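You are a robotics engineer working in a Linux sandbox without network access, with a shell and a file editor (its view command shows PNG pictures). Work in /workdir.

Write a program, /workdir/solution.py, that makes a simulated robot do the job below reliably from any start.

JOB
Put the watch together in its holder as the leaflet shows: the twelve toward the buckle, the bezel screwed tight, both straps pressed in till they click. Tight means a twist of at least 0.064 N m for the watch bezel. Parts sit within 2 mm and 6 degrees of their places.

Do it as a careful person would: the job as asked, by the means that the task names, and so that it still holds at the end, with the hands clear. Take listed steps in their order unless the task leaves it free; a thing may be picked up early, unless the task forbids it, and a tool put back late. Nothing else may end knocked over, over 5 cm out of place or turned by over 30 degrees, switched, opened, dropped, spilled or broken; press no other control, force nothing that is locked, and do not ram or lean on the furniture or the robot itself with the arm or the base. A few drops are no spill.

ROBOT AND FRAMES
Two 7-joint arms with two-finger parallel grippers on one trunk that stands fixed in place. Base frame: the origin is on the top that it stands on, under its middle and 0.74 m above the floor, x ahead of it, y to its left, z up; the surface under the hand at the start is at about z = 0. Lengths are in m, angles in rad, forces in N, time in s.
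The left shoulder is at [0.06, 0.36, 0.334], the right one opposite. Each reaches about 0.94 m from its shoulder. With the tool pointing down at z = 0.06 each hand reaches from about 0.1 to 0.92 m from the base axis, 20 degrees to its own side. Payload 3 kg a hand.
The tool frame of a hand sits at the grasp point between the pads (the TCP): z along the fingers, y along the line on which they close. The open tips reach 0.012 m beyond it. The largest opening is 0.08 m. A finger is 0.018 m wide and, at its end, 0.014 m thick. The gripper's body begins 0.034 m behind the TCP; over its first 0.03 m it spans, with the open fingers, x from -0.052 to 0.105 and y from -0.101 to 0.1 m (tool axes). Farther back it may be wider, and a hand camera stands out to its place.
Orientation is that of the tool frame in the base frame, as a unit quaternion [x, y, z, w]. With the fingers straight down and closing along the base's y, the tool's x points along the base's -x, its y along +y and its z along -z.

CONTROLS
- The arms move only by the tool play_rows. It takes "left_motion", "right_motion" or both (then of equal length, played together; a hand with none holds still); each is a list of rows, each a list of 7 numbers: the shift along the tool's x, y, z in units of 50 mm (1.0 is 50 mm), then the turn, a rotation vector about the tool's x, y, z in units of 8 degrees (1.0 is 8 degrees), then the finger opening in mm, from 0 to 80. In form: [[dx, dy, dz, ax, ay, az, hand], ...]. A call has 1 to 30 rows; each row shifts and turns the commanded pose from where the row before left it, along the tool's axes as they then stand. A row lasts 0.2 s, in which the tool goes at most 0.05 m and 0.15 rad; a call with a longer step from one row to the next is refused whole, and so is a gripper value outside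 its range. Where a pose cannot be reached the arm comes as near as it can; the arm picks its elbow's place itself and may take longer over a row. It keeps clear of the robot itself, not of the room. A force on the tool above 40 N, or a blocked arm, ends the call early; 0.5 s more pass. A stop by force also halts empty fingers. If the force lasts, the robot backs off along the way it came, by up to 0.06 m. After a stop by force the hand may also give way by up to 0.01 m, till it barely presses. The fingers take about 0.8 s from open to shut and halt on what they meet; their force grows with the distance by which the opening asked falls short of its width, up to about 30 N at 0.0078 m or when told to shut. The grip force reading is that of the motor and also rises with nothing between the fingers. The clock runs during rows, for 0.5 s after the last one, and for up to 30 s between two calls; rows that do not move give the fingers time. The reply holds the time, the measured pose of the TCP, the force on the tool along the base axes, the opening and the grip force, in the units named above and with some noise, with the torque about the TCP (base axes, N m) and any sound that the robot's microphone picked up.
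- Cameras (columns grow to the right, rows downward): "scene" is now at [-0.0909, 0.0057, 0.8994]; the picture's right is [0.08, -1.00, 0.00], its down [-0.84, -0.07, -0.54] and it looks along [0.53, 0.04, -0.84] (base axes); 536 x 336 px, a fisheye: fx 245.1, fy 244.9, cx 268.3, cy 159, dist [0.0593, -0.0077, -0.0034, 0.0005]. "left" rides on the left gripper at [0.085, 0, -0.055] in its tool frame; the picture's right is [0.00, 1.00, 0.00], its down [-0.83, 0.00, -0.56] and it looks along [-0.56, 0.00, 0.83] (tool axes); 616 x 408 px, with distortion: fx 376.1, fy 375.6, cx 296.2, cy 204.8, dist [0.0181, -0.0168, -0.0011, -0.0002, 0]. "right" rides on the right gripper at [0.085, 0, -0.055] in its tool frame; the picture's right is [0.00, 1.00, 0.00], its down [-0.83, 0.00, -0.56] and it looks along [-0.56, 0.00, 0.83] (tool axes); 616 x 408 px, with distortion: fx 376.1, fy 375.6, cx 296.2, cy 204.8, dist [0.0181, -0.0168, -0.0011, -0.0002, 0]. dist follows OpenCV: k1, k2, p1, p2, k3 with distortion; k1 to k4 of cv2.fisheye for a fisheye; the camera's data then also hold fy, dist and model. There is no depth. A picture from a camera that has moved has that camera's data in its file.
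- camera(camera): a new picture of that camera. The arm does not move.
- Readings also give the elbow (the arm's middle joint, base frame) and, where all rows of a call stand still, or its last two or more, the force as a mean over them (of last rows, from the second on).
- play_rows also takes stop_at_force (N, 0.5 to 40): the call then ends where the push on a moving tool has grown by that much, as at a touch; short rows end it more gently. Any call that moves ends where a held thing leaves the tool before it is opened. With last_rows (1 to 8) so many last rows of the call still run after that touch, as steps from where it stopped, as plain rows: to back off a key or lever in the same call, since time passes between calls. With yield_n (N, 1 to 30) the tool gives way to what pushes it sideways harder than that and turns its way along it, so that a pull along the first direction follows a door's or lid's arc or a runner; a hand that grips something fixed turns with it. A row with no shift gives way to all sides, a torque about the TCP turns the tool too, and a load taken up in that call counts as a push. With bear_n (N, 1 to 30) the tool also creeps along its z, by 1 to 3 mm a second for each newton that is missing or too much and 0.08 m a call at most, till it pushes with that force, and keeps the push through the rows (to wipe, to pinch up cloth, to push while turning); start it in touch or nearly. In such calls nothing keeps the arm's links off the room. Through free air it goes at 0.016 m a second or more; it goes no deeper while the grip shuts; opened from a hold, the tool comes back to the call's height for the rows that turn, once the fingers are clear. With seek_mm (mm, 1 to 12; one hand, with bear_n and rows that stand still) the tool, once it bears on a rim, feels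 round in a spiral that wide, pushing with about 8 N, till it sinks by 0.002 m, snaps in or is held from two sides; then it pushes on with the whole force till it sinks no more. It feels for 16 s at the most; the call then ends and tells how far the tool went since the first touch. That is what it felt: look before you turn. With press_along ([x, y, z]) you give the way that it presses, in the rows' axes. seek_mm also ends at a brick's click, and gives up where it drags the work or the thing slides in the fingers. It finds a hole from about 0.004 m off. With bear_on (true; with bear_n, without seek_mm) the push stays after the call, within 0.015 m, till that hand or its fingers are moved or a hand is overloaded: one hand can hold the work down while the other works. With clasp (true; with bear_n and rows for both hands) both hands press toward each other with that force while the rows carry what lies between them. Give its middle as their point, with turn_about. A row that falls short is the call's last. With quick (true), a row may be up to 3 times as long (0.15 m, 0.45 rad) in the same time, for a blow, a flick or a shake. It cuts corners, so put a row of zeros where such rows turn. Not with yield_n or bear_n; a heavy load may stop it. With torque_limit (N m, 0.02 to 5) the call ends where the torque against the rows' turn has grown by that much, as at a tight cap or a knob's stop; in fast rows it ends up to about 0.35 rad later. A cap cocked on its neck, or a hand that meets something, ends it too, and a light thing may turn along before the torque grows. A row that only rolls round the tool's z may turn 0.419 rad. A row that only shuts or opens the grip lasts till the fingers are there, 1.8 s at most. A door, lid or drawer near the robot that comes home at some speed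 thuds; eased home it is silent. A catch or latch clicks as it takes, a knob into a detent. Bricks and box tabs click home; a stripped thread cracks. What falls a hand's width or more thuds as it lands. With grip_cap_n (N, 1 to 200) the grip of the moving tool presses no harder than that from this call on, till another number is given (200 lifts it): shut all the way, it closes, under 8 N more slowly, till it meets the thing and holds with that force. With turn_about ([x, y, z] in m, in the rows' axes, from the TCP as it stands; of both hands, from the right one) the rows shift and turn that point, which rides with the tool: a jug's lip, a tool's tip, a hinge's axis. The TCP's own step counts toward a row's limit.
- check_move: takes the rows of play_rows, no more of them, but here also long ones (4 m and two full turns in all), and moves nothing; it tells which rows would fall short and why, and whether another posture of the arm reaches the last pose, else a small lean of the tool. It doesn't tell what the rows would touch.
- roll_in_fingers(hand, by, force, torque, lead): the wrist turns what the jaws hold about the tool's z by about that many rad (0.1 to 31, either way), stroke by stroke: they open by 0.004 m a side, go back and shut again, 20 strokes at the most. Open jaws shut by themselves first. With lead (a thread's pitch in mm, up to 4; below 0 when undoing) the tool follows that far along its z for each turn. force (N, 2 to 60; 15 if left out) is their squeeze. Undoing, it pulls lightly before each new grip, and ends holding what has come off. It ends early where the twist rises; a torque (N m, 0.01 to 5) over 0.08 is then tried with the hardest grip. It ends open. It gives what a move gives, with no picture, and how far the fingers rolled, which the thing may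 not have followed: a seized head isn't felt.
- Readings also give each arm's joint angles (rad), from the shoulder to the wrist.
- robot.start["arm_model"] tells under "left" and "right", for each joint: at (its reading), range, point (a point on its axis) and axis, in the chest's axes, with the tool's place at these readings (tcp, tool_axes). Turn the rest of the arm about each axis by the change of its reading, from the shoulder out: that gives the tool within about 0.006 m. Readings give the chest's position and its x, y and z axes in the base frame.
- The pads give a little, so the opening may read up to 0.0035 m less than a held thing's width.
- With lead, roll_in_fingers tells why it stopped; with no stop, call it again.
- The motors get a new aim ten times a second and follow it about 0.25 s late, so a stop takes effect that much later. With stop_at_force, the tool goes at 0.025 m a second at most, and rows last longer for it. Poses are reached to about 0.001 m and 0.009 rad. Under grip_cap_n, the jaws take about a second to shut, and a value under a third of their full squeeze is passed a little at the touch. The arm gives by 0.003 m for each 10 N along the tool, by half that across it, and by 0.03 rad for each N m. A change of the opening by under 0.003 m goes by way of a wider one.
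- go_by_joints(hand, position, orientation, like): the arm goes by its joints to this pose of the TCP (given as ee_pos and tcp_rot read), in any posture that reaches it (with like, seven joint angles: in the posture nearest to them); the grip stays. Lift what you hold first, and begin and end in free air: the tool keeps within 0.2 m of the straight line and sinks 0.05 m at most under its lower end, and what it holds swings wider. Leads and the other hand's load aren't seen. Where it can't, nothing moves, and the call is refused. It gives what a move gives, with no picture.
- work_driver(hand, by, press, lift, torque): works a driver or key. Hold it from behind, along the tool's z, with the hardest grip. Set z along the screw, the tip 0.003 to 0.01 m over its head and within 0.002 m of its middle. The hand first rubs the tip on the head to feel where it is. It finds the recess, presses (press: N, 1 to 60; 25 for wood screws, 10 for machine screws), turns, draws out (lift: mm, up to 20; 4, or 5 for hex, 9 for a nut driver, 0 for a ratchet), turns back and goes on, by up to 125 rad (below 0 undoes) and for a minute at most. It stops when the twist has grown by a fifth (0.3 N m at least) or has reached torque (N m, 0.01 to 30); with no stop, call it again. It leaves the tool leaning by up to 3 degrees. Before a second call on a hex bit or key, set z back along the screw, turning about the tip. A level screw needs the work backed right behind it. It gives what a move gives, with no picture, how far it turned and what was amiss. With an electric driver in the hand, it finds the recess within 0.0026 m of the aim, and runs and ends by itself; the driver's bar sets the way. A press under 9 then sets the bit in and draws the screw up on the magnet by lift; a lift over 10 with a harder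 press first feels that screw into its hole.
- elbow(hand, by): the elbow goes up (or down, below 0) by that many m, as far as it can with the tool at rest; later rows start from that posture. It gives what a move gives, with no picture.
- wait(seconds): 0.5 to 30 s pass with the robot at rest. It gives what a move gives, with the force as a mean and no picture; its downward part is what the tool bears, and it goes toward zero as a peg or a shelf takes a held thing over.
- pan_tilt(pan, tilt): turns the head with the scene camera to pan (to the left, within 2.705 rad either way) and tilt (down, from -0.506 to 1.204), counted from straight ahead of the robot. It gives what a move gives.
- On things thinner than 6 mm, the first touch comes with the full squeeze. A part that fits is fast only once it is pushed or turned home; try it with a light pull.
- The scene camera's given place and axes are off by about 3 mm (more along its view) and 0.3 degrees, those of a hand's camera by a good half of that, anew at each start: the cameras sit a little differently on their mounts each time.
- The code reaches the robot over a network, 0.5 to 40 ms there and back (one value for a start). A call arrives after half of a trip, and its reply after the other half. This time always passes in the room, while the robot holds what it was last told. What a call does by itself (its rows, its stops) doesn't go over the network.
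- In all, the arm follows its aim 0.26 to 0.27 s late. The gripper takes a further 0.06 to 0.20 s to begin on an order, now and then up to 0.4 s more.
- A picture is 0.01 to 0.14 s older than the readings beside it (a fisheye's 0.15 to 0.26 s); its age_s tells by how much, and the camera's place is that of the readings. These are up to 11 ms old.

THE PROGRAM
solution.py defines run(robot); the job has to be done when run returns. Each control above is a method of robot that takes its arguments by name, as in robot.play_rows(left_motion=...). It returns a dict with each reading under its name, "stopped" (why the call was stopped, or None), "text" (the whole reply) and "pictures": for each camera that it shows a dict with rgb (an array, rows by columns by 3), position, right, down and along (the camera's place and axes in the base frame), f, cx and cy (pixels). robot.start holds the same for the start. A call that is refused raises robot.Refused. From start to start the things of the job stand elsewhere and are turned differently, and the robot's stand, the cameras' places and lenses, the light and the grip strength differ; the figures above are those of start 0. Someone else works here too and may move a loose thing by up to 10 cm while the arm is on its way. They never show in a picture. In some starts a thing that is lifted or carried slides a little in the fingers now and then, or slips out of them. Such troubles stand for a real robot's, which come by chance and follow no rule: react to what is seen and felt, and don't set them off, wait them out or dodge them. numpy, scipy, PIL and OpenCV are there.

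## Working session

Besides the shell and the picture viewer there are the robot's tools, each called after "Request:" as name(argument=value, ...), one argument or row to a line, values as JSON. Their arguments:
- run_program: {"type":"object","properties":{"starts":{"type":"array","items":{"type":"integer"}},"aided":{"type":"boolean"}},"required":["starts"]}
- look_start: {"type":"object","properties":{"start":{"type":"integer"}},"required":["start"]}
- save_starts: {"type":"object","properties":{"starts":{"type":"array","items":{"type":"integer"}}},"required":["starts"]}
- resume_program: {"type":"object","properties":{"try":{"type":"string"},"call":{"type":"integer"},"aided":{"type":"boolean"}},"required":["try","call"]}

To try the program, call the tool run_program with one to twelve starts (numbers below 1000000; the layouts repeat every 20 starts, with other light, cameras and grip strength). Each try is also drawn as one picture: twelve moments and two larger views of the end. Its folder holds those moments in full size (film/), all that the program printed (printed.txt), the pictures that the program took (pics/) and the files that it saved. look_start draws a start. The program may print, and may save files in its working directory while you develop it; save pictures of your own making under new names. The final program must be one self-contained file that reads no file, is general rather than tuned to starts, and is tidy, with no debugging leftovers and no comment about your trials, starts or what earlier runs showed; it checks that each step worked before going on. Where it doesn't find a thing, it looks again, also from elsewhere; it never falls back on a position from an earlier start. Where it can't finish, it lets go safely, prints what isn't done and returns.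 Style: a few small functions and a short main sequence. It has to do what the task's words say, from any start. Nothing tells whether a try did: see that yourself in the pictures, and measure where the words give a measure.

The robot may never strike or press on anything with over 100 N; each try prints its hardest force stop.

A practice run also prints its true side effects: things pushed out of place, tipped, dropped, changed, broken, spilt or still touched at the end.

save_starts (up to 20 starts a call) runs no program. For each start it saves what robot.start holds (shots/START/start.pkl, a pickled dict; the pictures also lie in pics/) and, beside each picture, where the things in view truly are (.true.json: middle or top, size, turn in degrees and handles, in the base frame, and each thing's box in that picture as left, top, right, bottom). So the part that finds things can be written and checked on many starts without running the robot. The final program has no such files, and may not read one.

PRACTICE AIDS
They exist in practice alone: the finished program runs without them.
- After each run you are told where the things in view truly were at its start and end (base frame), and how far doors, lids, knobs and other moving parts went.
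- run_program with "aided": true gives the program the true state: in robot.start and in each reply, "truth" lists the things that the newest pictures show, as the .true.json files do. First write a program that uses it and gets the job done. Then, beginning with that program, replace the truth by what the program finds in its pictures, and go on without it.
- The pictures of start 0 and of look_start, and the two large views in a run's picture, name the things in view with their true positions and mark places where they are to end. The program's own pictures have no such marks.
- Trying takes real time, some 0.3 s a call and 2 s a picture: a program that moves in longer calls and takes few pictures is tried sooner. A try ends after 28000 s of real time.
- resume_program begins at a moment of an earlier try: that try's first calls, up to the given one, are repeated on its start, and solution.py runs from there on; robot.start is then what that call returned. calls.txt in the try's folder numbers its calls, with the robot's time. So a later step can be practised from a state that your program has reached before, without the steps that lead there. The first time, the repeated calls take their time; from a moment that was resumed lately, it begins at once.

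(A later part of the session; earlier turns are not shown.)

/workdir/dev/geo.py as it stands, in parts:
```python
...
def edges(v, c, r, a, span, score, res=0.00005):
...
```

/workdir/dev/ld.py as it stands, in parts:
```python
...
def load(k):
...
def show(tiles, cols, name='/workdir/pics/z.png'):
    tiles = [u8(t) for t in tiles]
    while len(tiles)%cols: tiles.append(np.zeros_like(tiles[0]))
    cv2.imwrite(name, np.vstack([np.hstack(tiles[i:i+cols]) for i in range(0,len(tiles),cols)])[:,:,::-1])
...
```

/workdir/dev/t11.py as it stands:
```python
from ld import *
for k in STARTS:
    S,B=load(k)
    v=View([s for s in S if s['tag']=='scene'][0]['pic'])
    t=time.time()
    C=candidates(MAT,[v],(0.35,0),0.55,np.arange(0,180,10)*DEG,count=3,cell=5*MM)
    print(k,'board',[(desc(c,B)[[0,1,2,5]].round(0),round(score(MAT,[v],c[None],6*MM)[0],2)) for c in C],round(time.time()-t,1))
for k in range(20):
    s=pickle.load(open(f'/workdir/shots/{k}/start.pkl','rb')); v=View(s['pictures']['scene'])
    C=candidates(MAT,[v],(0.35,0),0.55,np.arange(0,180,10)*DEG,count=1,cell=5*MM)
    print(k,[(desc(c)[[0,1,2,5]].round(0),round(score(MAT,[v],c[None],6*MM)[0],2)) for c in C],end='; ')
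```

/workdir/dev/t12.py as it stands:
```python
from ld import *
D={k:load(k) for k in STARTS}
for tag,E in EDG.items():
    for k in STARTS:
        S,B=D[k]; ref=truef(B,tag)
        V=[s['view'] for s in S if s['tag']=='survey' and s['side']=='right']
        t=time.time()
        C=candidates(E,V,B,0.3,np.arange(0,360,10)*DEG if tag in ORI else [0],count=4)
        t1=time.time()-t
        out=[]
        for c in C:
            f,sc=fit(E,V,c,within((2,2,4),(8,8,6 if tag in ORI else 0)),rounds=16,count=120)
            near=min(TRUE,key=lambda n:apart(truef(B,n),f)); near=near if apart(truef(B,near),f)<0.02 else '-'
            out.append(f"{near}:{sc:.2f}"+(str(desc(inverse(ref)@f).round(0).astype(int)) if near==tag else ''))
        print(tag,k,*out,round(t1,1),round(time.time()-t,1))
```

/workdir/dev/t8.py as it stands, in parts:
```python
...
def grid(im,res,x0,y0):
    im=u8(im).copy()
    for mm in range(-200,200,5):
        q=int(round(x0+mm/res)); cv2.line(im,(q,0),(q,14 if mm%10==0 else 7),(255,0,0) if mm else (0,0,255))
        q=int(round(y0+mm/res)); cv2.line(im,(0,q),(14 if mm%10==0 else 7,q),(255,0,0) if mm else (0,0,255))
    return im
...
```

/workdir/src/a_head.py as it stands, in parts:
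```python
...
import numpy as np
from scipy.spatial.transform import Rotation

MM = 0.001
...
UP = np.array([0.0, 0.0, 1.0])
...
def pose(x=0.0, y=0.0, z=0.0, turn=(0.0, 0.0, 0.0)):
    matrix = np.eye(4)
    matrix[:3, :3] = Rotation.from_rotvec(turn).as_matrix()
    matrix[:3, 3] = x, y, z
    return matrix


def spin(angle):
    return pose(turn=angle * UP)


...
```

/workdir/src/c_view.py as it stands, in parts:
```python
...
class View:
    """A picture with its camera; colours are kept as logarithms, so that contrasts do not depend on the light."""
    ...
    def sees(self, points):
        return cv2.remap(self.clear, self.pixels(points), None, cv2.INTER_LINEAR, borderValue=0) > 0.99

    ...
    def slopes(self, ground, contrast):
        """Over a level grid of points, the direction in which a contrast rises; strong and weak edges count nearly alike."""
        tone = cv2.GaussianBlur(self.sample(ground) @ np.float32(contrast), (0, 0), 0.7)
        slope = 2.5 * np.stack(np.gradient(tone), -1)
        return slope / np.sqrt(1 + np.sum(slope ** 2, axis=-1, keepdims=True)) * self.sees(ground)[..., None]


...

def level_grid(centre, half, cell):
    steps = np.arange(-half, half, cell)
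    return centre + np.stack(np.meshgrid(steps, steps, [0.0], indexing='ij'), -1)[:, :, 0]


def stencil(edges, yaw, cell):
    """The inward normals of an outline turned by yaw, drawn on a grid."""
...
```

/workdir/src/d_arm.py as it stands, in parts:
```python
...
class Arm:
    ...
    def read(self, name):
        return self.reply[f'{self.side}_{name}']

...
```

```bash
kill -- -$(cat /tmp/bash_jobs.1000/daa4c81833a7/pid); cd /workdir && python - <<'E'
s=open('src/c_view.py').read()
i=s.index("def level_grid")
s=s[:i]+'''def stencil(edges, yaw, shape, cell):
    """The inward normals (as complex numbers) of an outline turned by yaw, drawn around the corner of a grid."""
    points, normals = ((edges[:, first] + 1j * edges[:, first + 1]) * np.exp(1j * yaw) for first in (0, 3))
    image = np.zeros(shape, np.complex64)
    np.add.at(image, (np.rint(points.real / cell).astype(int), np.rint(points.imag / cell).astype(int)), -normals)
    return image


def candidates(edges, views, centre, yaws, cell=1.5 * MM, count=5):
    """The level frames around the centre at which the outline matches the views best."""
    steps = np.arange(-200, 200) * cell
    grounds = [np.stack(np.broadcast_arrays(centre[0] + steps[:, None], centre[1] + steps, height), -1)
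               for height in np.arange(8, 48, 6) * MM]
    groups = [edges[(edges[:, 7:] == contrast).all(axis=1)] for contrast in np.unique(edges[:, 7:], axis=0)]
    slopes = [fft2([sum(view.slopes(ground, group[0, 7:]) for view in views) for ground in grounds]) for group in groups]
    match = np.array([ifft2(sum(slope * fft2(stencil(group, yaw, slope.shape[1:], cell)).conj()
                                for slope, group in zip(slopes, groups))).real.astype(np.float16) for yaw in yaws])
    best, frames = match.max(axis=(0, 1)), []
    for _ in range(count):
        i, j = np.unravel_index(best.argmax(), best.shape)
        turn, level = np.unravel_index(match[:, :, i, j].argmax(), match.shape[:2])
        frames.append(pose(*grounds[level][i, j] - edges[:, 2].mean() * UP) @ spin(yaws[turn]))
        best[max(i - 10, 0):i + 10, max(j - 10, 0):j + 10] = 0
    return frames
'''
s=s.replace('''        slope = 2.5 * np.stack(np.gradient(tone), -1)
        return slope / np.sqrt(1 + np.sum(slope ** 2, axis=-1, keepdims=True)) * self.sees(ground)[..., None]''','''        slope = 2.5 * (np.gradient(tone, axis=0) + 1j * np.gradient(tone, axis=1))
        return slope / np.hypot(1, np.abs(slope)) * self.sees(ground)''').replace("the direction in which a contrast rises;","the way a contrast rises (as complex numbers);")
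s=s.replace(".real.astype(np.float16) for",".real.copy() for")
open('src/c_view.py','w').write(s)
s=open('src/a_head.py').read()
s=s.replace("from scipy.spatial","from scipy.fft import fft2, ifft2\nfrom scipy.spatial")
open('src/a_head.py','w').write(s)
E
cd dev && sed -i 's/(0.35,0),0.55,/(0.35,0),/; s/cell=5\*MM/cell=4*MM/' t11.py && sed -i 's/B,0.3,/B,/; s/round(time.time()-t,1))/round(time.time()-t,1),flush=True)/' t12.py && (timeout 500 python t11.py > o1.txt & timeout 500 python t12.py; wait; head -8 o1.txt)
```

```text
case 20 case:0.86[-1 -1 -1  0  1  0] case:0.34[-1 12 -3 -8  1  0] -:0.29 movement:0.24 2.6 3.0
case 24 case:0.82[0 0 0 0 0 0] case:0.32[ 0 14 -2 -8  2  0] case:0.45[   0  -11  -12   -1   -4 -170] bezel:0.36 1.3 1.8
case 34 case:0.87[1 0 0 0 0 0] case:0.33[ 1 13 -1 -7  1  0] bezel:0.30 bezel:0.38 2.1 2.5
case 43 case:0.80[ 0 -1  0 -1  0  0] case:0.35[  0  12  -3 -10   0   0] -:0.28 movement:0.28 1.4 1.9
case 51 case:0.81[ 0  0  0 -1  1  0] case:0.33[ -1  13  -3 -10  -1   0] bezel:0.35 -:0.27 2.3 2.7
case 66 case:0.86[ 0 -1  0  0  0  0] case:0.36[ 0 13 -3 -9  1  0] -:0.30 -:0.31 1.6 2.0
case 79 case:0.83[-1  0  1 -1  1  0] case:0.32[-1 13 -2 -8 -1  0] -:0.29 bezel:0.35 1.4 2.0
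case 90 case:0.83[ 0  0  0 -1  0  0] case:0.32[ 0 13 -2 -8  1  0] bezel:0.37 bezel:0.38 2.2 2.7
spacer 20 spacer:0.95[0 2 0 1 1 0] movement:0.49 -:0.45 spacer:0.44[ 13 -14  18  -4  -2   0] 0.6 1.0
spacer 24 spacer:0.93[1 0 0 0 1 0] movement:0.48 -:0.44 spacer:0.45[15 -8 20 -3 -5  0] 0.5 0.9
spacer 34 spacer:0.95[-1 -1  0  0  1  0] movement:0.50 spacer:0.46[-14  14 -19   6   5   0] glass:0.28 0.5 0.9
spacer 43 spacer:0.94[-1  0  0  1  1  0] movement:0.48 -:0.45 spacer:0.45[13 -7 19 -3 -5  0] 0.6 0.9
spacer 51 spacer:0.94[0 0 0 1 1 0] movement:0.49 -:0.45 glass:0.28 0.5 0.9
spacer 66 spacer:0.96[0 0 0 1 1 0] movement:0.49 spacer:0.47[-13  15 -19   5   4   0] -:0.45 0.6 1.0
spacer 79 spacer:0.94[0 1 1 1 1 0] movement:0.49 -:0.45 -:0.43 0.5 0.9
spacer 90 spacer:0.95[-1  0  0  1  1  0] movement:0.49 -:0.45 -:0.44 0.5 0.9
movement 20 movement:0.86[-1 -1 -1 -2  0  0] spacer:0.53 rim:0.28 movement:0.36[ -16   -5   -1    1    0 -153] 5.3 5.7
movement 24 movement:0.84[ 0  0 -1 -2  0  1] spacer:0.52 rim:0.37 movement:0.34[ -15   -3   -1    0    0 -155] 6.6 6.9
movement 34 movement:0.90[ 1  0  0 -2  1  0] spacer:0.50 rim:0.39 movement:0.37[ -14   -4   -1    2    0 -154] 4.3 4.7
movement 43 movement:0.83[ 0 -1  0 -3  0  1] spacer:0.54 rim:0.38 case:0.26 3.5 3.9
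movement 51 movement:0.84[ 0 -1  0 -2  1  0] spacer:0.54 rim:0.33 glass:0.30 3.6 4.0
movement 66 movement:0.89[ 0  0  0 -1  1 -1] spacer:0.53 rim:0.38 movement:0.37[ -15   -4   -1    2    1 -154] 4.2 4.6
movement 79 movement:0.85[-1 -1  0 -3  1 -1] spacer:0.53 rim:0.35 glass:0.32 4.0 4.3
movement 90 movement:0.87[ 0 -1 -1 -2  1  0] spacer:0.55 rim:0.35 movement:0.36[ -15   -4   -1    1    1 -155] 3.8 4.2
rim 20 rim:0.65[-1  1 -2 -1  2  0] spacer:0.16 rim:0.32[ 7 11 16  4 -3  0] movement:0.19 0.5 1.1
rim 24 rim:0.58[ 1  1  1 -1  1  0] movement:0.13 spacer:0.10 bezel:0.20 0.7 1.2
rim 34 rim:0.65[ 1  0  1 -1  0  0] spacer:0.18 movement:0.18 bezel:0.28 0.5 1.0
rim 43 rim:0.57[-1  0  1 -1  2  0] spacer:0.13 movement:0.16 -:0.08 0.6 1.1
rim 51 rim:0.62[ 0  1  0 -1  2  0] spacer:0.13 movement:0.16 -:0.07 0.5 0.9
rim 66 rim:0.64[ 0  0  0 -1  1  0] spacer:0.17 movement:0.19 spacer:0.11 0.5 0.9
rim 79 rim:0.61[-1  1  1 -1  2  0] spacer:0.12 movement:0.16 glass:0.09 0.5 0.9
rim 90 rim:0.63[ 0  0  0 -1  2  0] spacer:0.21 movement:0.23 -:0.13 0.5 0.9
bezel 20 bezel:0.78[-3  0 -3  1  1  0] case:0.40 bezel:0.67[ 2  3  2 -1 -1  0] bezel:0.72[-6 -3 -8  0  1  0] 0.5 1.0
bezel 24 bezel:0.88[ 0  0 -1  2 -1  0] case:0.39 -:0.41 bezel:0.84[ 4  3  4  3 -1  0] 0.6 1.1
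bezel 34 bezel:0.90[ 2  0  2  2 -2  0] case:0.39 bezel:0.86[-2 -2 -3 -1 -1  0] case:0.26 0.6 1.1
bezel 43 bezel:0.83[-2  0 -1  2  0  0] case:0.38 -:0.38 bezel:0.79[2 3 4 3 0 0] 0.6 1.0
bezel 51 bezel:0.84[-1  0 -1  2 -1  0] case:0.39 bezel:0.81[ 2  3  3  3 -1  0] -:0.39 0.5 0.9
bezel 66 bezel:0.82[-1 -1 -1  1  0  0] bezel:0.79[2 2 3 3 0 0] case:0.38 -:0.34 0.5 1.0
bezel 79 bezel:0.86[-1  1  0  2 -1  0] case:0.40 bezel:0.83[ 2  4  4  3 -1  0] -:0.40 0.5 1.0
bezel 90 bezel:0.87[ 0  0  1  2 -1  0] case:0.38 bezel:0.82[-3 -3 -4  0  1  0] case:0.25 0.5 1.0
buckle 20 buckle:0.87[-1 -1 -2 -2 -1  0] -:0.53 -:0.46 -:0.58 3.2 3.6
buckle 24 buckle:0.90[-1  1  2  0  0  0] -:0.58 -:0.47 -:0.58 2.7 3.0
buckle 34 buckle:0.91[-1  0  2 -1  0  0] -:0.56 -:0.46 -:0.53 2.9 3.2
buckle 43 buckle:0.89[-1 -1  1 -2  0  0] -:0.57 -:0.58 -:0.47 2.5 2.9
buckle 51 buckle:0.88[-1 -1 -1 -2 -1  0] -:0.54 buckle:0.68[-8  3 14  0  3 -1] -:0.45 1.7 2.0
buckle 66 buckle:0.91[ 0  0  0 -1  0  0] -:0.57 buckle:0.69[-8  4 16  1  4 -1] -:0.47 2.7 3.0
buckle 79 buckle:0.89[-1 -1  1 -1  0  0] -:0.56 -:0.58 -:0.46 1.6 2.0
buckle 90 buckle:0.86[ 0  0 -1 -1 -1  0] -:0.53 buckle:0.66[-9  4 17  3  4 -1] -:0.46 3.2 3.5
long 20 long:0.91[ 1  1 -1  4 -2 -1] -:0.63 long:0.80[-7 -4 17 -9 -3 -1] long:0.80[  7   4 -15   8  -3  -1] 1.2 1.5
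long 24 long:0.92[ 0  0  0  5 -2 -1] -:0.63 long:0.79[ -9  -5  21 -11  -2  -1] -:0.71 2.5 2.9
long 34 long:0.92[-1  1  0  3 -1  0] -:0.62 long:0.78[-10  -5  22 -12  -1   0] long:0.81[  5   4 -14   6  -3   0] 1.1 1.5
long 43 long:0.92[ 0  1  0  5 -2  0] -:0.66 long:0.81[-9 -4 21 -9 -2 -1] -:0.71 2.5 2.8
long 51 long:0.91[ 0  0  0  4 -2  0] -:0.64 long:0.80[-6 -3 12  6 -2  0] -:0.68 1.1 1.4
long 66 long:0.93[ 0  0  0  4 -2  0] -:0.65 long:0.82[-7 -3 15 -6 -2 -1] -:0.71 2.4 2.7
long 79 long:0.91[ 0  0  0  4 -2 -1] -:0.64 long:0.80[-8 -4 18 -7 -2 -1] -:0.71 1.1 1.4
long 90 long:0.91[ 0  1 -1  5 -3  0] -:0.67 long:0.81[-8 -3 16 -4 -4 -1] long:0.78[  6   4 -15   6  -3   0] 2.4 2.7
glass 20 movement:1.00 spacer:0.99 rim:1.00 glass:0.87[-1  1 -2  1  2  0] 0.4 0.7
glass 24 rim:1.00 movement:1.00 spacer:0.99 glass:0.86[1 0 1 0 1 0] 0.4 0.7
glass 34 movement:1.00 rim:1.00 spacer:1.00 glass:0.87[ 0  0  0 -1  1  0] 0.5 0.8
glass 43 rim:1.00 movement:1.00 spacer:1.00 glass:0.81[-1  0  0  0  0  0] 0.5 0.8
glass 51 movement:1.00 rim:1.00 spacer:0.99 glass:0.85[0 1 0 0 1 0] 0.5 0.8
glass 66 movement:1.00 rim:1.00 spacer:1.00 glass:0.86[ 0  0 -2 -1  0  0] 0.5 0.8
glass 79 rim:1.00 movement:1.00 spacer:0.99 glass:0.90[0 1 1 0 3 0] 0.5 0.8
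glass 90 movement:1.00 spacer:1.00 rim:1.00 glass:0.90[0 0 0 1 0 0] 0.5 0.8
20 board [(array([-2., -8., 38., 90.]), np.float64(0.55)), (array([-150.,  108.,   44.,    0.]), np.float64(0.39)), (array([-46.,  -8.,  44.,  90.]), np.float64(0.35))] 0.8
24 board [(array([10.,  2.,  8., 90.]), np.float64(0.63)), (array([  6., -54.,  20.,  90.]), np.float64(0.39)), (array([ 6., 58., 20., 90.]), np.float64(0.39))] 1.1
34 board [(array([ 6., 12., 20., 90.]), np.float64(0.44)), (array([86., 12.,  8., 90.]), np.float64(0.38)), (array([-42.,  -4.,  38.,  90.]), np.float64(0.31))] 1.4
43 board [(array([ 4.,  0., 26., 90.]), np.float64(0.61)), (array([  4., -56.,  26.,  90.]), np.float64(0.36)), (array([76.,  4.,  8., 90.]), np.float64(0.37))] 1.0
51 board [(array([-2.,  0., 20., 90.]), np.float64(0.61)), (array([-46.,  -8.,  38.,  90.]), np.float64(0.36)), (array([ -6., -56.,  32.,  90.]), np.float64(0.37))] 0.7
66 board [(array([ 4.,  2., 14., 90.]), np.float64(0.57)), (array([-40.,   2.,  20.,  90.]), np.float64(0.34)), (array([ -0., -58.,  26.,  90.]), np.float64(0.34))] 1.0
79 board [(array([ 8.,  8., 14., 90.]), np.float64(0.57)), (array([-36.,   0.,  32.,  90.]), np.float64(0.36)), (array([-144.,  116.,   38.,    0.]), np.float64(0.36))] 0.7
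90 board [(array([ 2., -2., 20., 90.]), np.float64(0.56)), (array([-42., -14.,  38.,  90.]), np.float64(0.37)), (array([-150., -114.,   38.,    0.]), np.float64(0.36))] 0.6
```

```bash
cd /workdir && for r in 013 014 016; do echo == $r; cut -c1-170 runs/${r}_start8/printed.txt | head -32; done; python - <<'E'
import json,glob,numpy as np
for k in range(20):
    T={}
    for f in glob.glob(f'shots/{k}/**/*.true.json',recursive=True):
        d=json.load(open(f)); d=d if isinstance(d,list) else d.get('things',d)
        for t in d: T[t['name']]=t
    mv=T.get('watch movement'); 
    B=np.array(mv['centre'][:2])-[0.015,0.1] if mv else np.zeros(2)
    print(k,B.round(3),[(n,(np.array(t['centre'][:2])-B).round(3).tolist(),t['size'],t['yaw']) for n,t in T.items() if not any(w in n for w in ('strap','movement','bezel','board','case','glass','rim'))])
E
```

```text
== 013
right go [0.2383 0.0993 0.0898] err mm [-0.5  0.  -0.5] deg [ 0.16 -0.01 -0.  ] F [-0.2, -0.7, -0.6] q [0.852, 0.312, 0.318, 2.426, -0.208, 0.414, -0.089]
right go [0.367 0.01  0.09 ] err mm [-0.6 -0.8 -1.7] deg [ 0.08 -0.08  0.  ] F [-0.6, 0.1, 0.4] q [0.565, 0.288, 0.283, 2.461, -0.201, 0.41, -0.548]
right go [0.367 0.01  0.05 ] err mm [-1.2  0.4 -0.4] deg [0. 0. 0.] F [0.1, -0.5, 0.7] q [0.609, 0.398, 0.227, 2.435, -0.276, 0.328, -0.49]
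   TRUTH [('buckle strap', [0.367, -0.013, 0.024], -90.0, 0, [0.021, 0.027])]
right go [0.367  0.01   0.0335] err mm [-0.7 -0.1 -0.2] deg [-0.   -0.16  0.  ] F [0.2, -0.1, -0.3] q [0.628, 0.443, 0.201, 2.423, -0.302, 0.295, -0.471]
settled in 8 [-0.1  0.1 -0.2]
hand 0 0.0199 19.3 [-0.7, 0.3, 0.1]
grip [0.3669 0.0101 0.0317] F [-0.2, 0.3, 0.4] [-0.13, 0.0, 0.39] T [0.04, -0.06, 0.01] open 0.0199 19.6 None []
   TEXT [] ['stopped', 'text', 't', "right joints allow a turn about the tool's z of", 'chest position', 'chest axes', 'head pan, tilt', 'truth', 'pictures']
   TRUTH [('buckle strap', [0.367, -0.013, 0.024], -90.0, 0, [0.021, 0.027])]
right go [0.367 0.01  0.07 ] err mm [ 0.2 -0.1 -0.7] deg [0. 0. 0.] F [-0.1, 0.1, -0.2] q [0.578, 0.342, 0.262, 2.447, -0.244, 0.372, -0.517]
   TRUTH [('buckle strap', [0.367, -0.013, 0.061], -90.0, 0, [0.058, 0.064])]
right go [0.238  0.0528 0.07  ] err mm [-0.3 -0.5  0.6] deg [-0.   -0.16  0.  ] F [-0.6, -0.4, -0.9] q [0.798, 0.286, 0.316, 2.552, -0.278, 0.33, -0.206]
right go [0.238  0.0528 0.058 ] err mm [-0.2 -0.5  0. ] deg [-0.   -0.16  0.  ] F [0.1, -0.3, -0.3] q [0.819, 0.325, 0.288, 2.541, -0.312, 0.302, -0.18]
settled in 39 [0.1 0.2 0. ]
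   TRUTH [('buckle strap', [0.238, 0.03, 0.05], -90.0, 0, [0.047, 0.053]), ('open watch case', [0.236, 0.1, 0.035], -89.0, 0, [0.029, 0.041])]
CALLMARK 383.0
STOP stopped in row 18 (right hand): the force on the tool changed by as much as was asked; the commanded pose now lies on the row's line, as far along as the tool got
right go [0.238  0.0528 0.038 ] err mm [0.4 0.3 4. ] deg [-0.08 -0.08  0.  ] F [1.1, 0.0, 0.6] q [0.848, 0.375, 0.25, 2.524, -0.354, 0.269, -0.147]
touch [0.2384 0.0531 0.042 ] F [1.1, 0.0, 0.6] None T [-0.04, 0.01, 0.01] open 0.0199 19.5 stopped in row 18 (right hand): the force on the tool changed by as much as was
   TEXT ["heard: snap\nstopped in row 18 (right hand): the force on the tool changed by as much as was asked; the commanded pose now lies on the row's line, as far along 
   TRUTH [('buckle strap', [0.238, 0.03, 0.034], -90.0, 0, [0.031, 0.037]), ('open watch case', [0.236, 0.1, 0.035], -89.0, 0, [0.029, 0.041])]
bear 3 [0.2388 0.0534 0.0418] F [-1.5, 1.4, 2.7] [-1.11, 0.17, 2.9] T [0.01, 0.02, 0.02] open 0.0199 19.2 None []
   TEXT [] ['stopped', 'text', 't', "right joints allow a turn about the tool's z of", 'chest position', 'chest axes', 'head pan, tilt', 'truth', 'pictures']
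   TRUTH [('buckle strap', [0.239, 0.03, 0.033], -90.0, 0, [0.03, 0.037]), ('open watch case', [0.236, 0.1, 0.035], -89.0, 0, [0.029, 0.041])]
bear 6 [0.2387 0.0535 0.0418] F [-1.1, -2.5, 5.7] [-0.98, -1.46, 5.89] T [0.03, 0.0, 0.04] open 0.0199 19.2 None []
   TEXT [] ['stopped', 'text', 't', "right joints allow a turn about the tool's z of", 'chest position', 'chest axes', 'head pan, tilt', 'truth', 'pictures']
   TRUTH [('buckle strap', [0.239, 0.03, 0.033], -90.0, 0, [0.03, 0.037]), ('open watch case', [0.236, 0.1, 0.035], -89.0, 0, [0.029, 0.041])]
bear 10 [0.2386 0.0535 0.0416] F [-3.3, -1.3, 9.0] [-2.2, -1.97, 9.3] T [0.0, 0.03, 0.02] open 0.0199 19.1 None []
   TEXT [] ['stopped', 'text', 't', "right joints allow a turn about the tool's z of", 'chest position', 'chest axes', 'head pan, tilt', 'truth', 'pictures']
   TRUTH [('buckle strap', [0.239, 0.03, 0.033], -90.0, 0, [0.03, 0.037]), ('open watch case', [0.236, 0.1, 0.035], -89.0, 0, [0.029, 0.041])]
bear 15 [0.2387 0.0537 0.0415] F [-4.4, -2.3, 13.9] [-3.92, -2.78, 14.38] T [0.13, 0.03, 0.03] open 0.0199 18.8 None []
== 014
--- dy -0.005
settled in 1 [-0.1 -0.2  0.3]
STOP stopped in row 11 (right hand): the force on the tool changed by as much as was asked; the commanded pose now lies on the row's line, as far along as the tool got
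touch [0.2379 0.0478 0.0416] F [0.1, 0.4, 0.1] None T [0.01, -0.02, -0.01] open 0.0199 19.8 stopped in row 11 (right hand): the force on the tool changed by as mu HEARD N
   TRUTH [('buckle strap', [0.238, 0.025, 0.033], -90.0, 0, [0.03, 0.036]), ('open watch case', [0.236, 0.1, 0.035], -89.0, 0, [0.029, 0.041])]
--- dy -0.004
settled in 1 [-0.3 -0.2  0.4]
STOP stopped in row 12 (right hand): the force on the tool changed by as much as was asked; the commanded pose now lies on the row's line, as far along as the tool got
touch [0.2377 0.0488 0.0417] F [0.1, -0.2, 0.1] None T [0.0, 0.01, -0.03] open 0.0199 19.4 stopped in row 12 (right hand): the force on the tool changed by as mu HEARD No
   TRUTH [('buckle strap', [0.238, 0.025, 0.034], -90.0, 1, [0.03, 0.037]), ('open watch case', [0.236, 0.1, 0.035], -90.0, 0, [0.029, 0.041])]
--- dy -0.003
settled in 4 [ 0.1  0.1 -0.4]
STOP stopped in row 12 (right hand): the force on the tool changed by as much as was asked; the commanded pose now lies on the row's line, as far along as the tool got
touch [0.2384 0.0496 0.0415] F [0.1, -0.2, 0.8] None T [0.03, -0.02, -0.03] open 0.0199 19.4 stopped in row 12 (right hand): the force on the tool changed by as mu HEARD 
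   TRUTH [('buckle strap', [0.238, 0.026, 0.034], -90.0, 0, [0.03, 0.037]), ('open watch case', [0.236, 0.1, 0.035], -90.0, 0, [0.029, 0.041])]
--- dy -0.0022
settled in 0 [-0.3 -0.1  0.6]
STOP stopped in row 14 (right hand): the force on the tool changed by as much as was asked; the commanded pose now lies on the row's line, as far along as the tool got
touch [0.2378 0.0524 0.0417] F [0.8, 0.6, 0.0] None T [-0.01, 0.01, -0.06] open 0.0199 19.5 stopped in row 14 (right hand): the force on the tool changed by as mu HEARD s
   TRUTH [('buckle strap', [0.238, 0.029, 0.034], -90.0, 0, [0.03, 0.037]), ('open watch case', [0.236, 0.099, 0.035], -90.0, 0, [0.029, 0.041])]
bear [0.2378 0.0525 0.0417] F [-0.3, 0.2, 3.3] [0.16, -0.36, 4.05] T [0.01, 0.02, -0.02] open 0.0199 18.9  HEARD None
STOP stopped in row 2 (right hand): the force on the tool changed by as much as was asked; the commanded pose now lies on the row's line, as far along as the tool got
pull y [0.2379 0.0524 0.0417] F [0.0, -1.0, 2.4] None T [0.03, -0.03, -0.03] open 0.0199 19.4 stopped in row 2 (right hand): the force on the tool changed by as muc HEARD
   TRUTH [('buckle strap', [0.238, 0.029, 0.033], -90.0, 0, [0.03, 0.037]), ('open watch case', [0.236, 0.099, 0.035], -90.0, 0, [0.029, 0.041])]
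back [0.2379 0.0524 0.0417] F [-0.3, -1.3, 3.1] None T [0.02, 0.01, -0.02] open 0.0199 19.4  HEARD None
hand 40 0.0404 0.2 [0.1, -0.1, 0.7]
right go [0.2377 0.0523 0.0704] err mm [-0.9 -0.1 -2. ] deg [0. 0. 0.] F [0.4, -0.3, -0.5] q [0.792, 0.291, 0.319, 2.555, -0.293, 0.314, -0.192]
right go [0.238 0.13  0.08 ] err mm [-0.7  0.  -2.8] deg [-0.16 -0.    0.16] F [-0.6, 0.9, 0.8] q [0.862, 0.407, 0.328, 2.314, -0.295, 0.452, -0.138]
   TRUTH [('buckle strap', [0.238, 0.029, 0.034], -90.0, 0, [0.031, 0.037]), ('open watch case', [0.236, 0.099, 0.035], -90.0, 0, [0.029, 0.041])]
== 016
right go [0.2382 0.047  0.0558] err mm [-0.1 -0.  -0.8] deg [-0.08  0.06 -0.01] F [0.4, 0.6, 0.0] q [1.082, 0.314, 0.024, 2.546, -0.808, 0.269, 0.314]
settled in 0 [-0.14 -0.   -0.84]
   TRUTH [('buckle strap', [0.24, 0.028, 0.049], -90.0, 2, [0.046, 0.052]), ('open watch case', [0.236, 0.1, 0.035], -89.0, 0, [0.029, 0.041])]
STOP stopped in row 10 (right hand): the force on the tool changed by as much as was asked; the commanded pose now lies on the row's line, as far along as the tool got
right go [0.2382 0.047  0.0358] err mm [-0.6 -0.7  4. ] deg [-0.    0.14  0.  ] F [-1.5, 0.1, 1.4] q [1.108, 0.361, -0.012, 2.529, -0.869, 0.237, 0.372]
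touch [0.2376 0.0463 0.0398] F [-1.5, 0.1, 1.4] None T [0.0, 0.03, 0.02] open 0.0197 19.2 stopped in row 10 (right hand): the force on the tool changed by as mu HEARD Non
   TRUTH [('buckle strap', [0.239, 0.027, 0.034], -90.0, 2, [0.03, 0.037]), ('open watch case', [0.236, 0.1, 0.035], -89.0, 0, [0.029, 0.041])]
STOP stopped in row 5 (right hand): it sank and bears again, or is held from two sides; the commanded pose is now the measured one
seek [0.2377 0.0472 0.0401] F [-1.1, 1.5, 0.8] [-2.45, -1.11, 5.33] T [0.01, -0.03, 0.04] open 0.0197 18.8 stopped in row 5 (right hand): it sank and bears again, or is h
   TEXT ['heard: snap\nstopped in row 5 (right hand): it sank and bears again, or is held from two sides; the commanded pose is now the measured one'] ['stopped', 'text',
2.1999999999999886
   TRUTH [('buckle strap', [0.239, 0.028, 0.034], -90.0, 2, [0.031, 0.037]), ('open watch case', [0.236, 0.099, 0.036], -89.0, 1, [0.029, 0.042])]
hand 34 0.0338 0.0 [-0.6, 0.3, -0.2]
right go [0.2321 0.0464 0.0692] err mm [ 1.1 -0.9 -0.8] deg [ 0.09  0.09 -0.07] F [0.4, 0.2, -0.1] q [1.07, 0.265, 0.051, 2.573, -0.777, 0.288, 0.288]
   TRUTH [('buckle strap', [0.238, 0.029, 0.034], -90.0, 0, [0.031, 0.037]), ('open watch case', [0.236, 0.099, 0.035], -90.0, 0, [0.029, 0.041])]
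right go [0.367  0.1835 0.09  ] err mm [2.7 1.4 0.1] deg [ 0.09  0.07 -0.07] F [0.0, 0.3, -0.2] q [0.916, 0.564, 0.157, 1.974, -0.515, 0.56, -0.091]
right go [0.3613 0.1835 0.0494] err mm [-2.  -2.3 -0.1] deg [ 0.09 -0.09 -0.07] F [0.0, 0.1, 0.0] q [0.951, 0.635, 0.122, 1.977, -0.565, 0.489, -0.026]
right go [0.3654 0.1835 0.0298] err mm [ 0.1  0.9 -1.3] deg [ 0.09 -0.09 -0.07] F [0.2, -0.5, -0.4] q [0.956, 0.695, 0.106, 1.939, -0.578, 0.468, -0.019]
settled in 11 [ 0.26  0.7  -0.24]
hand 0 0.02 17.7 [0.3, -0.3, 0.7]
grip [0.3657 0.1841 0.0295] F [-0.3, 0.1, -0.2] [0.15, 0.27, -0.04] T [0.0, 0.0, 0.02] open 0.02 17.4  HEARD None
   TRUTH [('long watch strap', [0.367, 0.211, 0.023], -90.0, 0, [0.021, 0.026])]
right go [0.3654 0.1835 0.0648] err mm [-0.1 -0.5 -1.4] deg [ 0.09 -0.09 -0.07] F [-0.9, 0.1, 1.2] q [0.932, 0.614, 0.138, 1.972, -0.55, 0.515, -0.052]
   TRUTH [('long watch strap', [0.367, 0.21, 0.057], -90.0, 0, [0.055, 0.06])]
right go [0.2349 0.1495 0.0648] err mm [ 0.7 -0.2 -0.4] deg [ 0.09 -0.09 -0.07] F [-0.1, -0.1, 0.2] q [1.096, 0.452, 0.136, 2.253, -0.635, 0.442, 0.227]
right go [0.2349 0.1495 0.0558] err mm [ 0.3 -0.1 -0.8] deg [ 0.09 -0.09 -0.07] F [0.3, 0.0, 0.1] q [1.105, 0.475, 0.124, 2.246, -0.653, 0.426, 0.243]
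settled in 0 [ 0.26 -0.1  -0.84]
   TRUTH [('long watch strap', [0.237, 0.176, 0.049], -90.0, 0, [0.047, 0.051]), ('open watch case', [0.236, 0.099, 0.035], -90.0, 0, [0.029, 0.041])]
STOP stopped in row 7 (right hand): the force on the tool changed by as much as was asked; the commanded pose now lies on the row's line, as far along as the tool got
right go [0.2349 0.1495 0.0358] err mm [0.1 0.  7.3] deg [ 0.09 -0.09 -0.07] F [-0.7, -0.3, 0.2] q [1.117, 0.506, 0.11, 2.234, -0.672, 0.408, 0.264]
touch [0.235  0.1495 0.0431] F [-0.7, -0.3, 0.2] None T [-0.01, 0.0, -0.01] open 0.02 17.4 stopped in row 7 (right hand): the force on the tool changed by as muc HEARD No
   TRUTH [('long watch strap', [0.236, 0.176, 0.037], -90.0, 2, [0.033, 0.04]), ('open watch case', [0.236, 0.099, 0.035], -90.0, 0, [0.029, 0.041])]
0 [0.288 0.   ] [('watch leaflet', [0.261, -0.047], [0.42, 0.193, 0.265], -81.0)]Traceback (most recent call last):
  File "<stdin>", line 9, in <module>
KeyError: 'size'
```

```bash
cd /workdir && python - <<'E'
import json,glob,numpy as np
for k in range(20):
    T={}
    for f in glob.glob(f'shots/{k}/**/*.true.json',recursive=True):
        d=json.load(open(f)); d=d if isinstance(d,list) else d.get('things',d)
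        for t in d: T[t['name']]=t
    mv=T.get('watch movement'); 
    B=np.array(mv['centre'][:2])-[0.015,0.1] if mv else np.zeros(2)
    print(k,B.round(3),[(n,(np.array(t['centre'][:2])-B).round(3).tolist(),t.get('size'),t.get('yaw')) for n,t in T.items() if 'centre' in t and not any(w in n for w in ('strap','movement','bezel','board','case','glass','rim','spacer'))])
E
cd dev; cat > t8.py <<'E'
from ld import *
T=[]
for k in (20,24,34,43,51,66):
    S,B=load(k); v=View([s for s in S if s['tag']=='scene'][0]['pic'])
    T.append(cv2.resize(v.picture['rgb'][20:300,110:450],None,fx=1.7,fy=1.7,interpolation=cv2.INTER_CUBIC))
show(T,3)
E
python t8.py
```

```text
0 [0.288 0.   ] [('watch leaflet', [0.261, -0.047], [0.42, 0.193, 0.265], -81.0)]
1 [0.288 0.   ] [('watch leaflet', [0.239, -0.091], [0.42, 0.193, 0.265], -89.0), ('cloth basket', [0.135, -0.5], [0.24, 0.29, 0.08], -90.0), ('pink polishing cloth', [0.053, -0.484], None, None), ('purple display cloth', [0.199, -0.548], None, None)]
2 [0.288 0.   ] [('watch leaflet', [0.251, 0.043], [0.42, 0.193, 0.265], -91.0), ('purple display cloth', [0.199, -0.548], None, None), ('cloth basket', [0.135, -0.5], [0.24, 0.29, 0.08], -90.0), ('pink polishing cloth', [0.053, -0.484], None, None)]
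3 [0.238 0.1  ] [('watch leaflet', [0.235, -0.09], [0.42, 0.193, 0.265], -87.0)]
4 [0.188 0.05 ] [('watch leaflet', [0.248, 0.061], [0.42, 0.193, 0.265], -83.0)]
5 [0.188 0.05 ] [('watch leaflet', [0.263, -0.01], [0.42, 0.193, 0.265], -99.0)]
6 [0.238 0.05 ] [('watch leaflet', [0.286, 0.012], [0.42, 0.193, 0.265], -89.0)]
7 [0.288 0.   ] [('watch leaflet', [0.265, 0.072], [0.42, 0.193, 0.265], -87.0), ('purple display cloth', [0.199, -0.548], None, None), ('cloth basket', [0.135, -0.5], [0.24, 0.29, 0.08], -90.0)]
8 [0.288 0.1  ] [('watch leaflet', [0.264, 0.084], [0.42, 0.193, 0.265], -89.0)]
9 [0.288 0.05 ] [('watch leaflet', [0.295, 0.005], [0.42, 0.193, 0.265], -90.0)]
10 [0.288 0.15 ] [('watch leaflet', [0.27, -0.07], [0.42, 0.193, 0.265], -83.0)]
11 [0.288 0.1  ] [('watch leaflet', [0.281, 0.106], [0.42, 0.193, 0.265], -94.0)]
12 [0.288 0.   ] [('watch leaflet', [0.257, -0.051], [0.42, 0.193, 0.265], -97.0), ('purple display cloth', [0.199, -0.548], None, None), ('cloth basket', [0.135, -0.5], [0.24, 0.29, 0.08], -90.0)]
13 [0.288 0.   ] [('watch leaflet', [0.235, 0.013], [0.42, 0.193, 0.265], -88.0), ('cloth basket', [0.135, -0.5], [0.24, 0.29, 0.08], -90.0), ('pink polishing cloth', [0.053, -0.484], None, None)]
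14 [0.288 0.2  ] [('watch leaflet', [0.242, -0.055], [0.42, 0.193, 0.265], -86.0)]
15 [0.288 0.15 ] [('watch leaflet', [0.268, 0.051], [0.42, 0.193, 0.265], -84.0)]
16 [0.288 0.   ] [('watch leaflet', [0.255, -0.1], [0.42, 0.193, 0.265], -83.0), ('cloth basket', [0.135, -0.5], [0.24, 0.29, 0.08], -90.0), ('purple display cloth', [0.199, -0.548], None, None), ('pink polishing cloth', [0.053, -0.484], None, None)]
17 [0.288 0.05 ] [('watch leaflet', [0.256, -0.075], [0.42, 0.193, 0.265], -89.0)]
18 [0.238 0.05 ] [('watch leaflet', [0.256, 0.016], [0.42, 0.193, 0.265], -97.0)]
19 [0.238 0.   ] [('watch leaflet', [0.263, -0.047], [0.42, 0.193, 0.265], -98.0)]
```

View /workdir/pics/z.png

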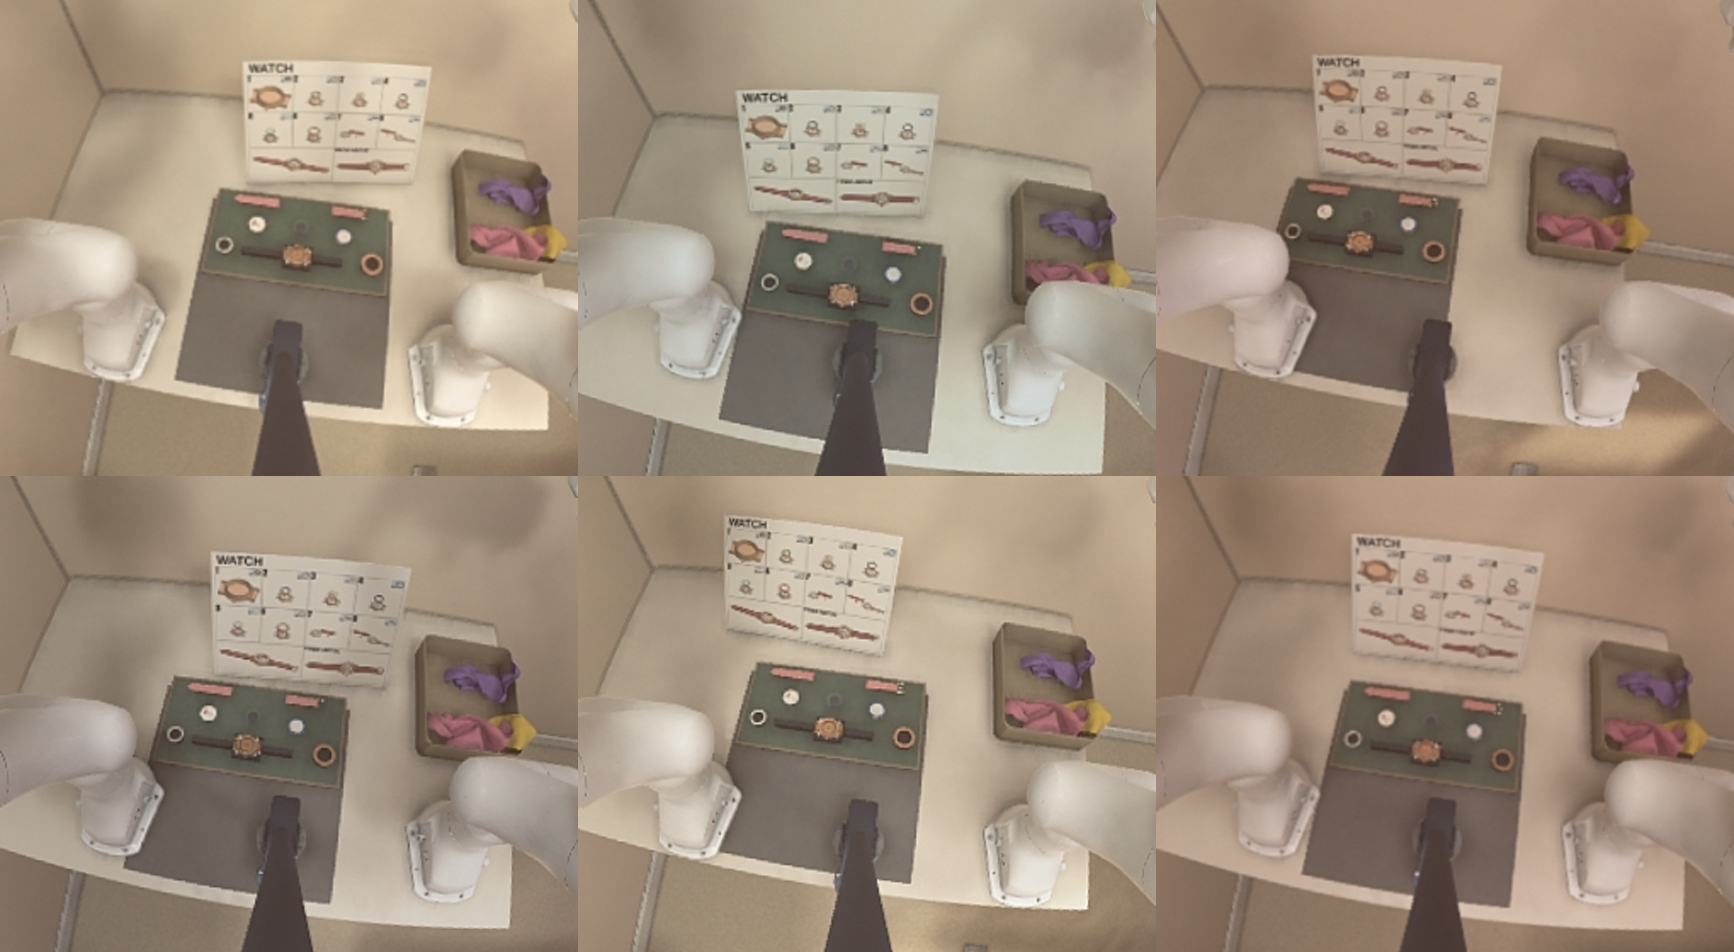

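```bash
cd /workdir && for r in 010 011 012; do echo == $r; grep -v "^right go\|^settled" runs/${r}_start8/printed.txt | cut -c1-330 | tail -22; done; grep -n "roll\|bear" runs/011_start8/calls.txt | cut -c1-220
```

```text
== 010
===== bezel
hand 0 0.0469 11.5 [0.2, 0.4, -0.1]
0.0469 11.8
   TRUTH [('watch bezel', [0.236, 0.101, 0.058], -90.0, 0, [0.054, 0.061]), ('open watch case', [0.236, 0.1, 0.035], -90.0, 0, [0.029, 0.041])]
   TRUTH [('watch bezel', [0.238, 0.1, 0.045], -90.0, 0, [0.041, 0.049]), ('open watch case', [0.236, 0.1, 0.035], -90.0, 0, [0.029, 0.041])]
CALLMARK 207.6
   TEXT [] ['stopped', 'text', 't', "right joints allow a turn about the tool's z of", 'chest position', 'chest axes', 'head pan, tilt', 'truth', 'pictures']
[0.2379 0.1008 0.0534] [-0.52, -1.33, 3.03]
   TRUTH [('watch bezel', [0.238, 0.101, 0.042], -90.0, 0, [0.038, 0.046]), ('open watch case', [0.236, 0.101, 0.035], -90.0, 0, [0.029, 0.041])]
   TEXT ['fingers rolled: 3.002\nstrokes: 3'] ['stopped', 'text', 't', 'chest position', 'chest axes', 'head pan, tilt', 'fingers rolled', 'strokes', 'truth', 'pictures']
[0.2377 0.0997 0.0517] [0.7, -0.4, -0.5] [-0.03, 0.01, -0.01] 0.0708 [1.285, 0.4, -0.068, 2.405, 0.106, 0.333, 0.456] None
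   TRUTH [('watch bezel', [0.238, 0.1, 0.042], 98.0, 0, [0.038, 0.045]), ('open watch case', [0.236, 0.1, 0.035], -91.0, 0, [0.029, 0.041])]
   TEXT ['fingers rolled: 3.002\nstrokes: 3'] ['stopped', 'text', 't', 'chest position', 'chest axes', 'head pan, tilt', 'fingers rolled', 'strokes', 'truth', 'pictures']
[0.2379 0.0993 0.0513] [-0.2, -0.7, -0.9] [0.0, -0.01, 0.01] 0.0705 [1.395, 0.408, -0.164, 2.396, 0.223, 0.353, 1.279] None
   TRUTH [('watch bezel', [0.238, 0.099, 0.041], -74.0, 0, [0.037, 0.045]), ('open watch case', [0.236, 0.099, 0.035], -90.0, 0, [0.029, 0.041])]
   TEXT ['fingers rolled: 3.002\nstrokes: 3'] ['stopped', 'text', 't', 'chest position', 'chest axes', 'head pan, tilt', 'fingers rolled', 'strokes', 'truth', 'pictures']
[0.2377 0.0992 0.0508] [-0.2, 0.1, -0.8] [0.0, -0.02, 0.02] 0.0709 [1.3, 0.403, -0.084, 2.402, 0.145, 0.34, 1.203] None
   TRUTH [('watch bezel', [0.238, 0.099, 0.041], 114.0, 0, [0.037, 0.044]), ('open watch case', [0.236, 0.099, 0.035], -91.0, 0, [0.029, 0.041])]
   TEXT ['fingers rolled: 3.002\nstrokes: 2'] ['stopped', 'text', 't', 'chest position', 'chest axes', 'head pan, tilt', 'fingers rolled', 'strokes', 'truth', 'pictures']
[0.2387 0.0992 0.0506] [-0.5, -0.5, -0.2] [0.03, 0.02, -0.01] 0.0696 [1.459, 0.414, -0.22, 2.395, 0.311, 0.353, 1.993] None
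   TRUTH [('watch bezel', [0.238, 0.099, 0.04], -57.0, 0, [0.036, 0.044]), ('open watch case', [0.236, 0.099, 0.035], -91.0, 0, [0.029, 0.041])]
   TRUTH [('watch movement', [0.238, 0.099, 0.034], -90.0, 0, [0.032, 0.037]), ('watch glass', [0.238, 0.1, 0.04], -91.0, 0, [0.039, 0.042]), ('watch bezel', [0.238, 0.099, 0.04], -57.0, 0, [0.036, 0.044]), ('open watch case', [0.236, 0.099, 0.035], -91.0, 0, [0.029, 0.041])]
== 011
left_mean force: [0.06, 0.24, 0.03]
left_ft_torque: [0.0, -0.01, -0.02]
left_opening: 0.0799
left_finger_force: 0.1
left_joint angles: [-0.323, -0.442, -0.019, 2.396, -0.009, 1.185, -0.337]
left_elbow: [0.0007, 0.3438, 0.6533]
right_ee_pos: [0.2383, 0.0993, 0.0498]
right_tcp_rot: [-0.657, 0.754, 0.007, 0.002]
right_force: [-0.2, -0.7, -0.6]
right_mean force: [-0.04, 0.07, -0.06]
right_ft_torque: [0.04, -0.01, 0.02]
right_opening: 0.0715
right_finger_force: 0.0
right_joint angles: [0.901, 0.421, 0.255, 2.4, -0.276, 0.335, -0.04]
right_elbow: [0.1685, -0.1875, 0.5903]
chest position: [-0.0002, -0.0, 0.3342]
chest axes: [[1.0, 0.0, 0.0], [0.0, 1.0, 0.0], [0.0, 0.0, 1.0]]
head pan, tilt: [0.661, 0.892]
fingers rolled: 0.489
strokes: 2
stopped: the twist at the wrist rose to the torque asked for
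   TRUTH [('watch movement', [0.238, 0.1, 0.034], -91.0, 0, [0.032, 0.037]), ('watch glass', [0.238, 0.1, 0.04], -89.0, 0, [0.039, 0.042]), ('watch bezel', [0.238, 0.1, 0.04], -87.0, 0, [0.036, 0.044]), ('open watch case', [0.236, 0.1, 0.035], -89.0, 0, [0.029, 0.041])]
== 012
[0.238  0.0994 0.0491] [0.2, 0.1, 0.5] [-0.01, 0.03, -0.01] 0.0707 [0.96, 0.415, 0.202, 2.405, -0.223, 0.323, 0.204] the twist at the wrist rose to the torque asked for
   TRUTH [('watch movement', [0.238, 0.101, 0.034], -91.0, 0, [0.032, 0.037]), ('watch glass', [0.238, 0.1, 0.04], -89.0, 0, [0.039, 0.042]), ('watch bezel', [0.238, 0.1, 0.04], -87.0, 0, [0.036, 0.044]), ('open watch case', [0.236, 0.1, 0.035], -89.0, 0, [0.029, 0.041])]
0.15
   TEXT ['fingers rolled: 0.192\nstrokes: 2\nstopped: the twist at the wrist rose to the torque asked for'] ['stopped', 'text', 't', 'chest position', 'chest axes', 'head pan, tilt', 'fingers rolled', 'strokes', 'truth', 'pictures']
[0.2375 0.0984 0.0482] [-0.1, -0.3, -1.0] [0.01, 0.01, 0.0] 0.0706 [1.023, 0.412, 0.148, 2.41, -0.176, 0.316, 0.429] the twist at the wrist rose to the torque asked for
   TRUTH [('watch movement', [0.238, 0.1, 0.034], -91.0, 0, [0.032, 0.037]), ('watch glass', [0.238, 0.1, 0.04], -90.0, 0, [0.039, 0.042]), ('watch bezel', [0.238, 0.1, 0.04], -90.0, 0, [0.036, 0.044]), ('open watch case', [0.236, 0.1, 0.035], -89.0, 0, [0.029, 0.041])]
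0.2
   TEXT ['fingers rolled: 0.14\nstrokes: 2\nstopped: the twist at the wrist rose to the torque asked for'] ['stopped', 'text', 't', 'chest position', 'chest axes', 'head pan, tilt', 'fingers rolled', 'strokes', 'truth', 'pictures']
[0.2357 0.0982 0.0483] [-0.1, -0.2, -0.3] [0.03, 0.02, -0.01] 0.0703 [1.1, 0.407, 0.087, 2.412, -0.101, 0.314, 0.714] the twist at the wrist rose to the torque asked for
   TRUTH [('watch movement', [0.238, 0.1, 0.034], -92.0, 0, [0.032, 0.037]), ('watch glass', [0.239, 0.1, 0.04], -91.0, 0, [0.039, 0.042]), ('watch bezel', [0.238, 0.1, 0.04], -90.0, 0, [0.036, 0.044]), ('open watch case', [0.236, 0.1, 0.035], -90.0, 0, [0.029, 0.041])]
0.3
   TEXT ['fingers rolled: 0.401\nstrokes: 2\nstopped: the twist at the wrist rose to the torque asked for'] ['stopped', 'text', 't', 'chest position', 'chest axes', 'head pan, tilt', 'fingers rolled', 'strokes', 'truth', 'pictures']
[0.2315 0.0984 0.0483] [0.8, -0.3, -0.5] [0.01, 0.01, 0.04] 0.0706 [1.213, 0.401, 0.0, 2.417, 0.002, 0.311, 1.119] the twist at the wrist rose to the torque asked for
   TRUTH [('watch movement', [0.238, 0.1, 0.034], -91.0, 0, [0.032, 0.037]), ('watch glass', [0.238, 0.1, 0.04], -89.0, 0, [0.039, 0.042]), ('watch bezel', [0.238, 0.1, 0.04], -90.0, 0, [0.036, 0.044]), ('open watch case', [0.236, 0.1, 0.035], -90.0, 0, [0.029, 0.041])]
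0.5
   TEXT ['fingers rolled: 0.785\nstrokes: 2\nstopped: the grip shut on nothing'] ['stopped', 'text', 't', 'chest position', 'chest axes', 'head pan, tilt', 'fingers rolled', 'strokes', 'truth', 'pictures']
[0.2302 0.1004 0.0495] [0.2, 0.0, -0.6] [0.03, 0.0, -0.01] 0.0 [1.29, 0.401, -0.059, 2.416, 0.108, 0.312, 1.471] the grip shut on nothing
   TRUTH [('watch movement', [0.26, 0.087, 0.034], -90.0, 0, [0.032, 0.037]), ('watch glass', [0.26, 0.087, 0.04], -86.0, 0, [0.039, 0.042]), ('watch bezel', [0.26, 0.087, 0.04], -90.0, 0, [0.036, 0.044]), ('open watch case', [0.258, 0.087, 0.035], -89.0, 0, [0.029, 0.041])]
0.8
   TEXT ['fingers rolled: 0.0\nstrokes: 0\nstopped: the jaws are shut, and hold nothing'] ['stopped', 'text', 't', 'chest position', 'chest axes', 'head pan, tilt', 'fingers rolled', 'strokes', 'truth', 'pictures']
[0.2302 0.1004 0.0495] [-0.6, -0.2, -0.6] [-0.06, 0.04, 0.02] 0.0 [1.29, 0.401, -0.059, 2.416, 0.108, 0.312, 1.471] the jaws are shut, and hold nothing
   TRUTH [('watch movement', [0.26, 0.087, 0.034], -90.0, 0, [0.032, 0.037]), ('watch glass', [0.26, 0.087, 0.04], -86.0, 0, [0.039, 0.042]), ('watch bezel', [0.26, 0.087, 0.04], -90.0, 0, [0.036, 0.044]), ('open watch case', [0.258, 0.087, 0.035], -89.0, 0, [0.029, 0.041])]
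200:200 229.5 s roll_in_fingers
202:202 249.3 s roll_in_fingers
204:204 277.8 s roll_in_fingers
206:206 297.3 s roll_in_fingers
208:208 323.3 s roll_in_fingers
```

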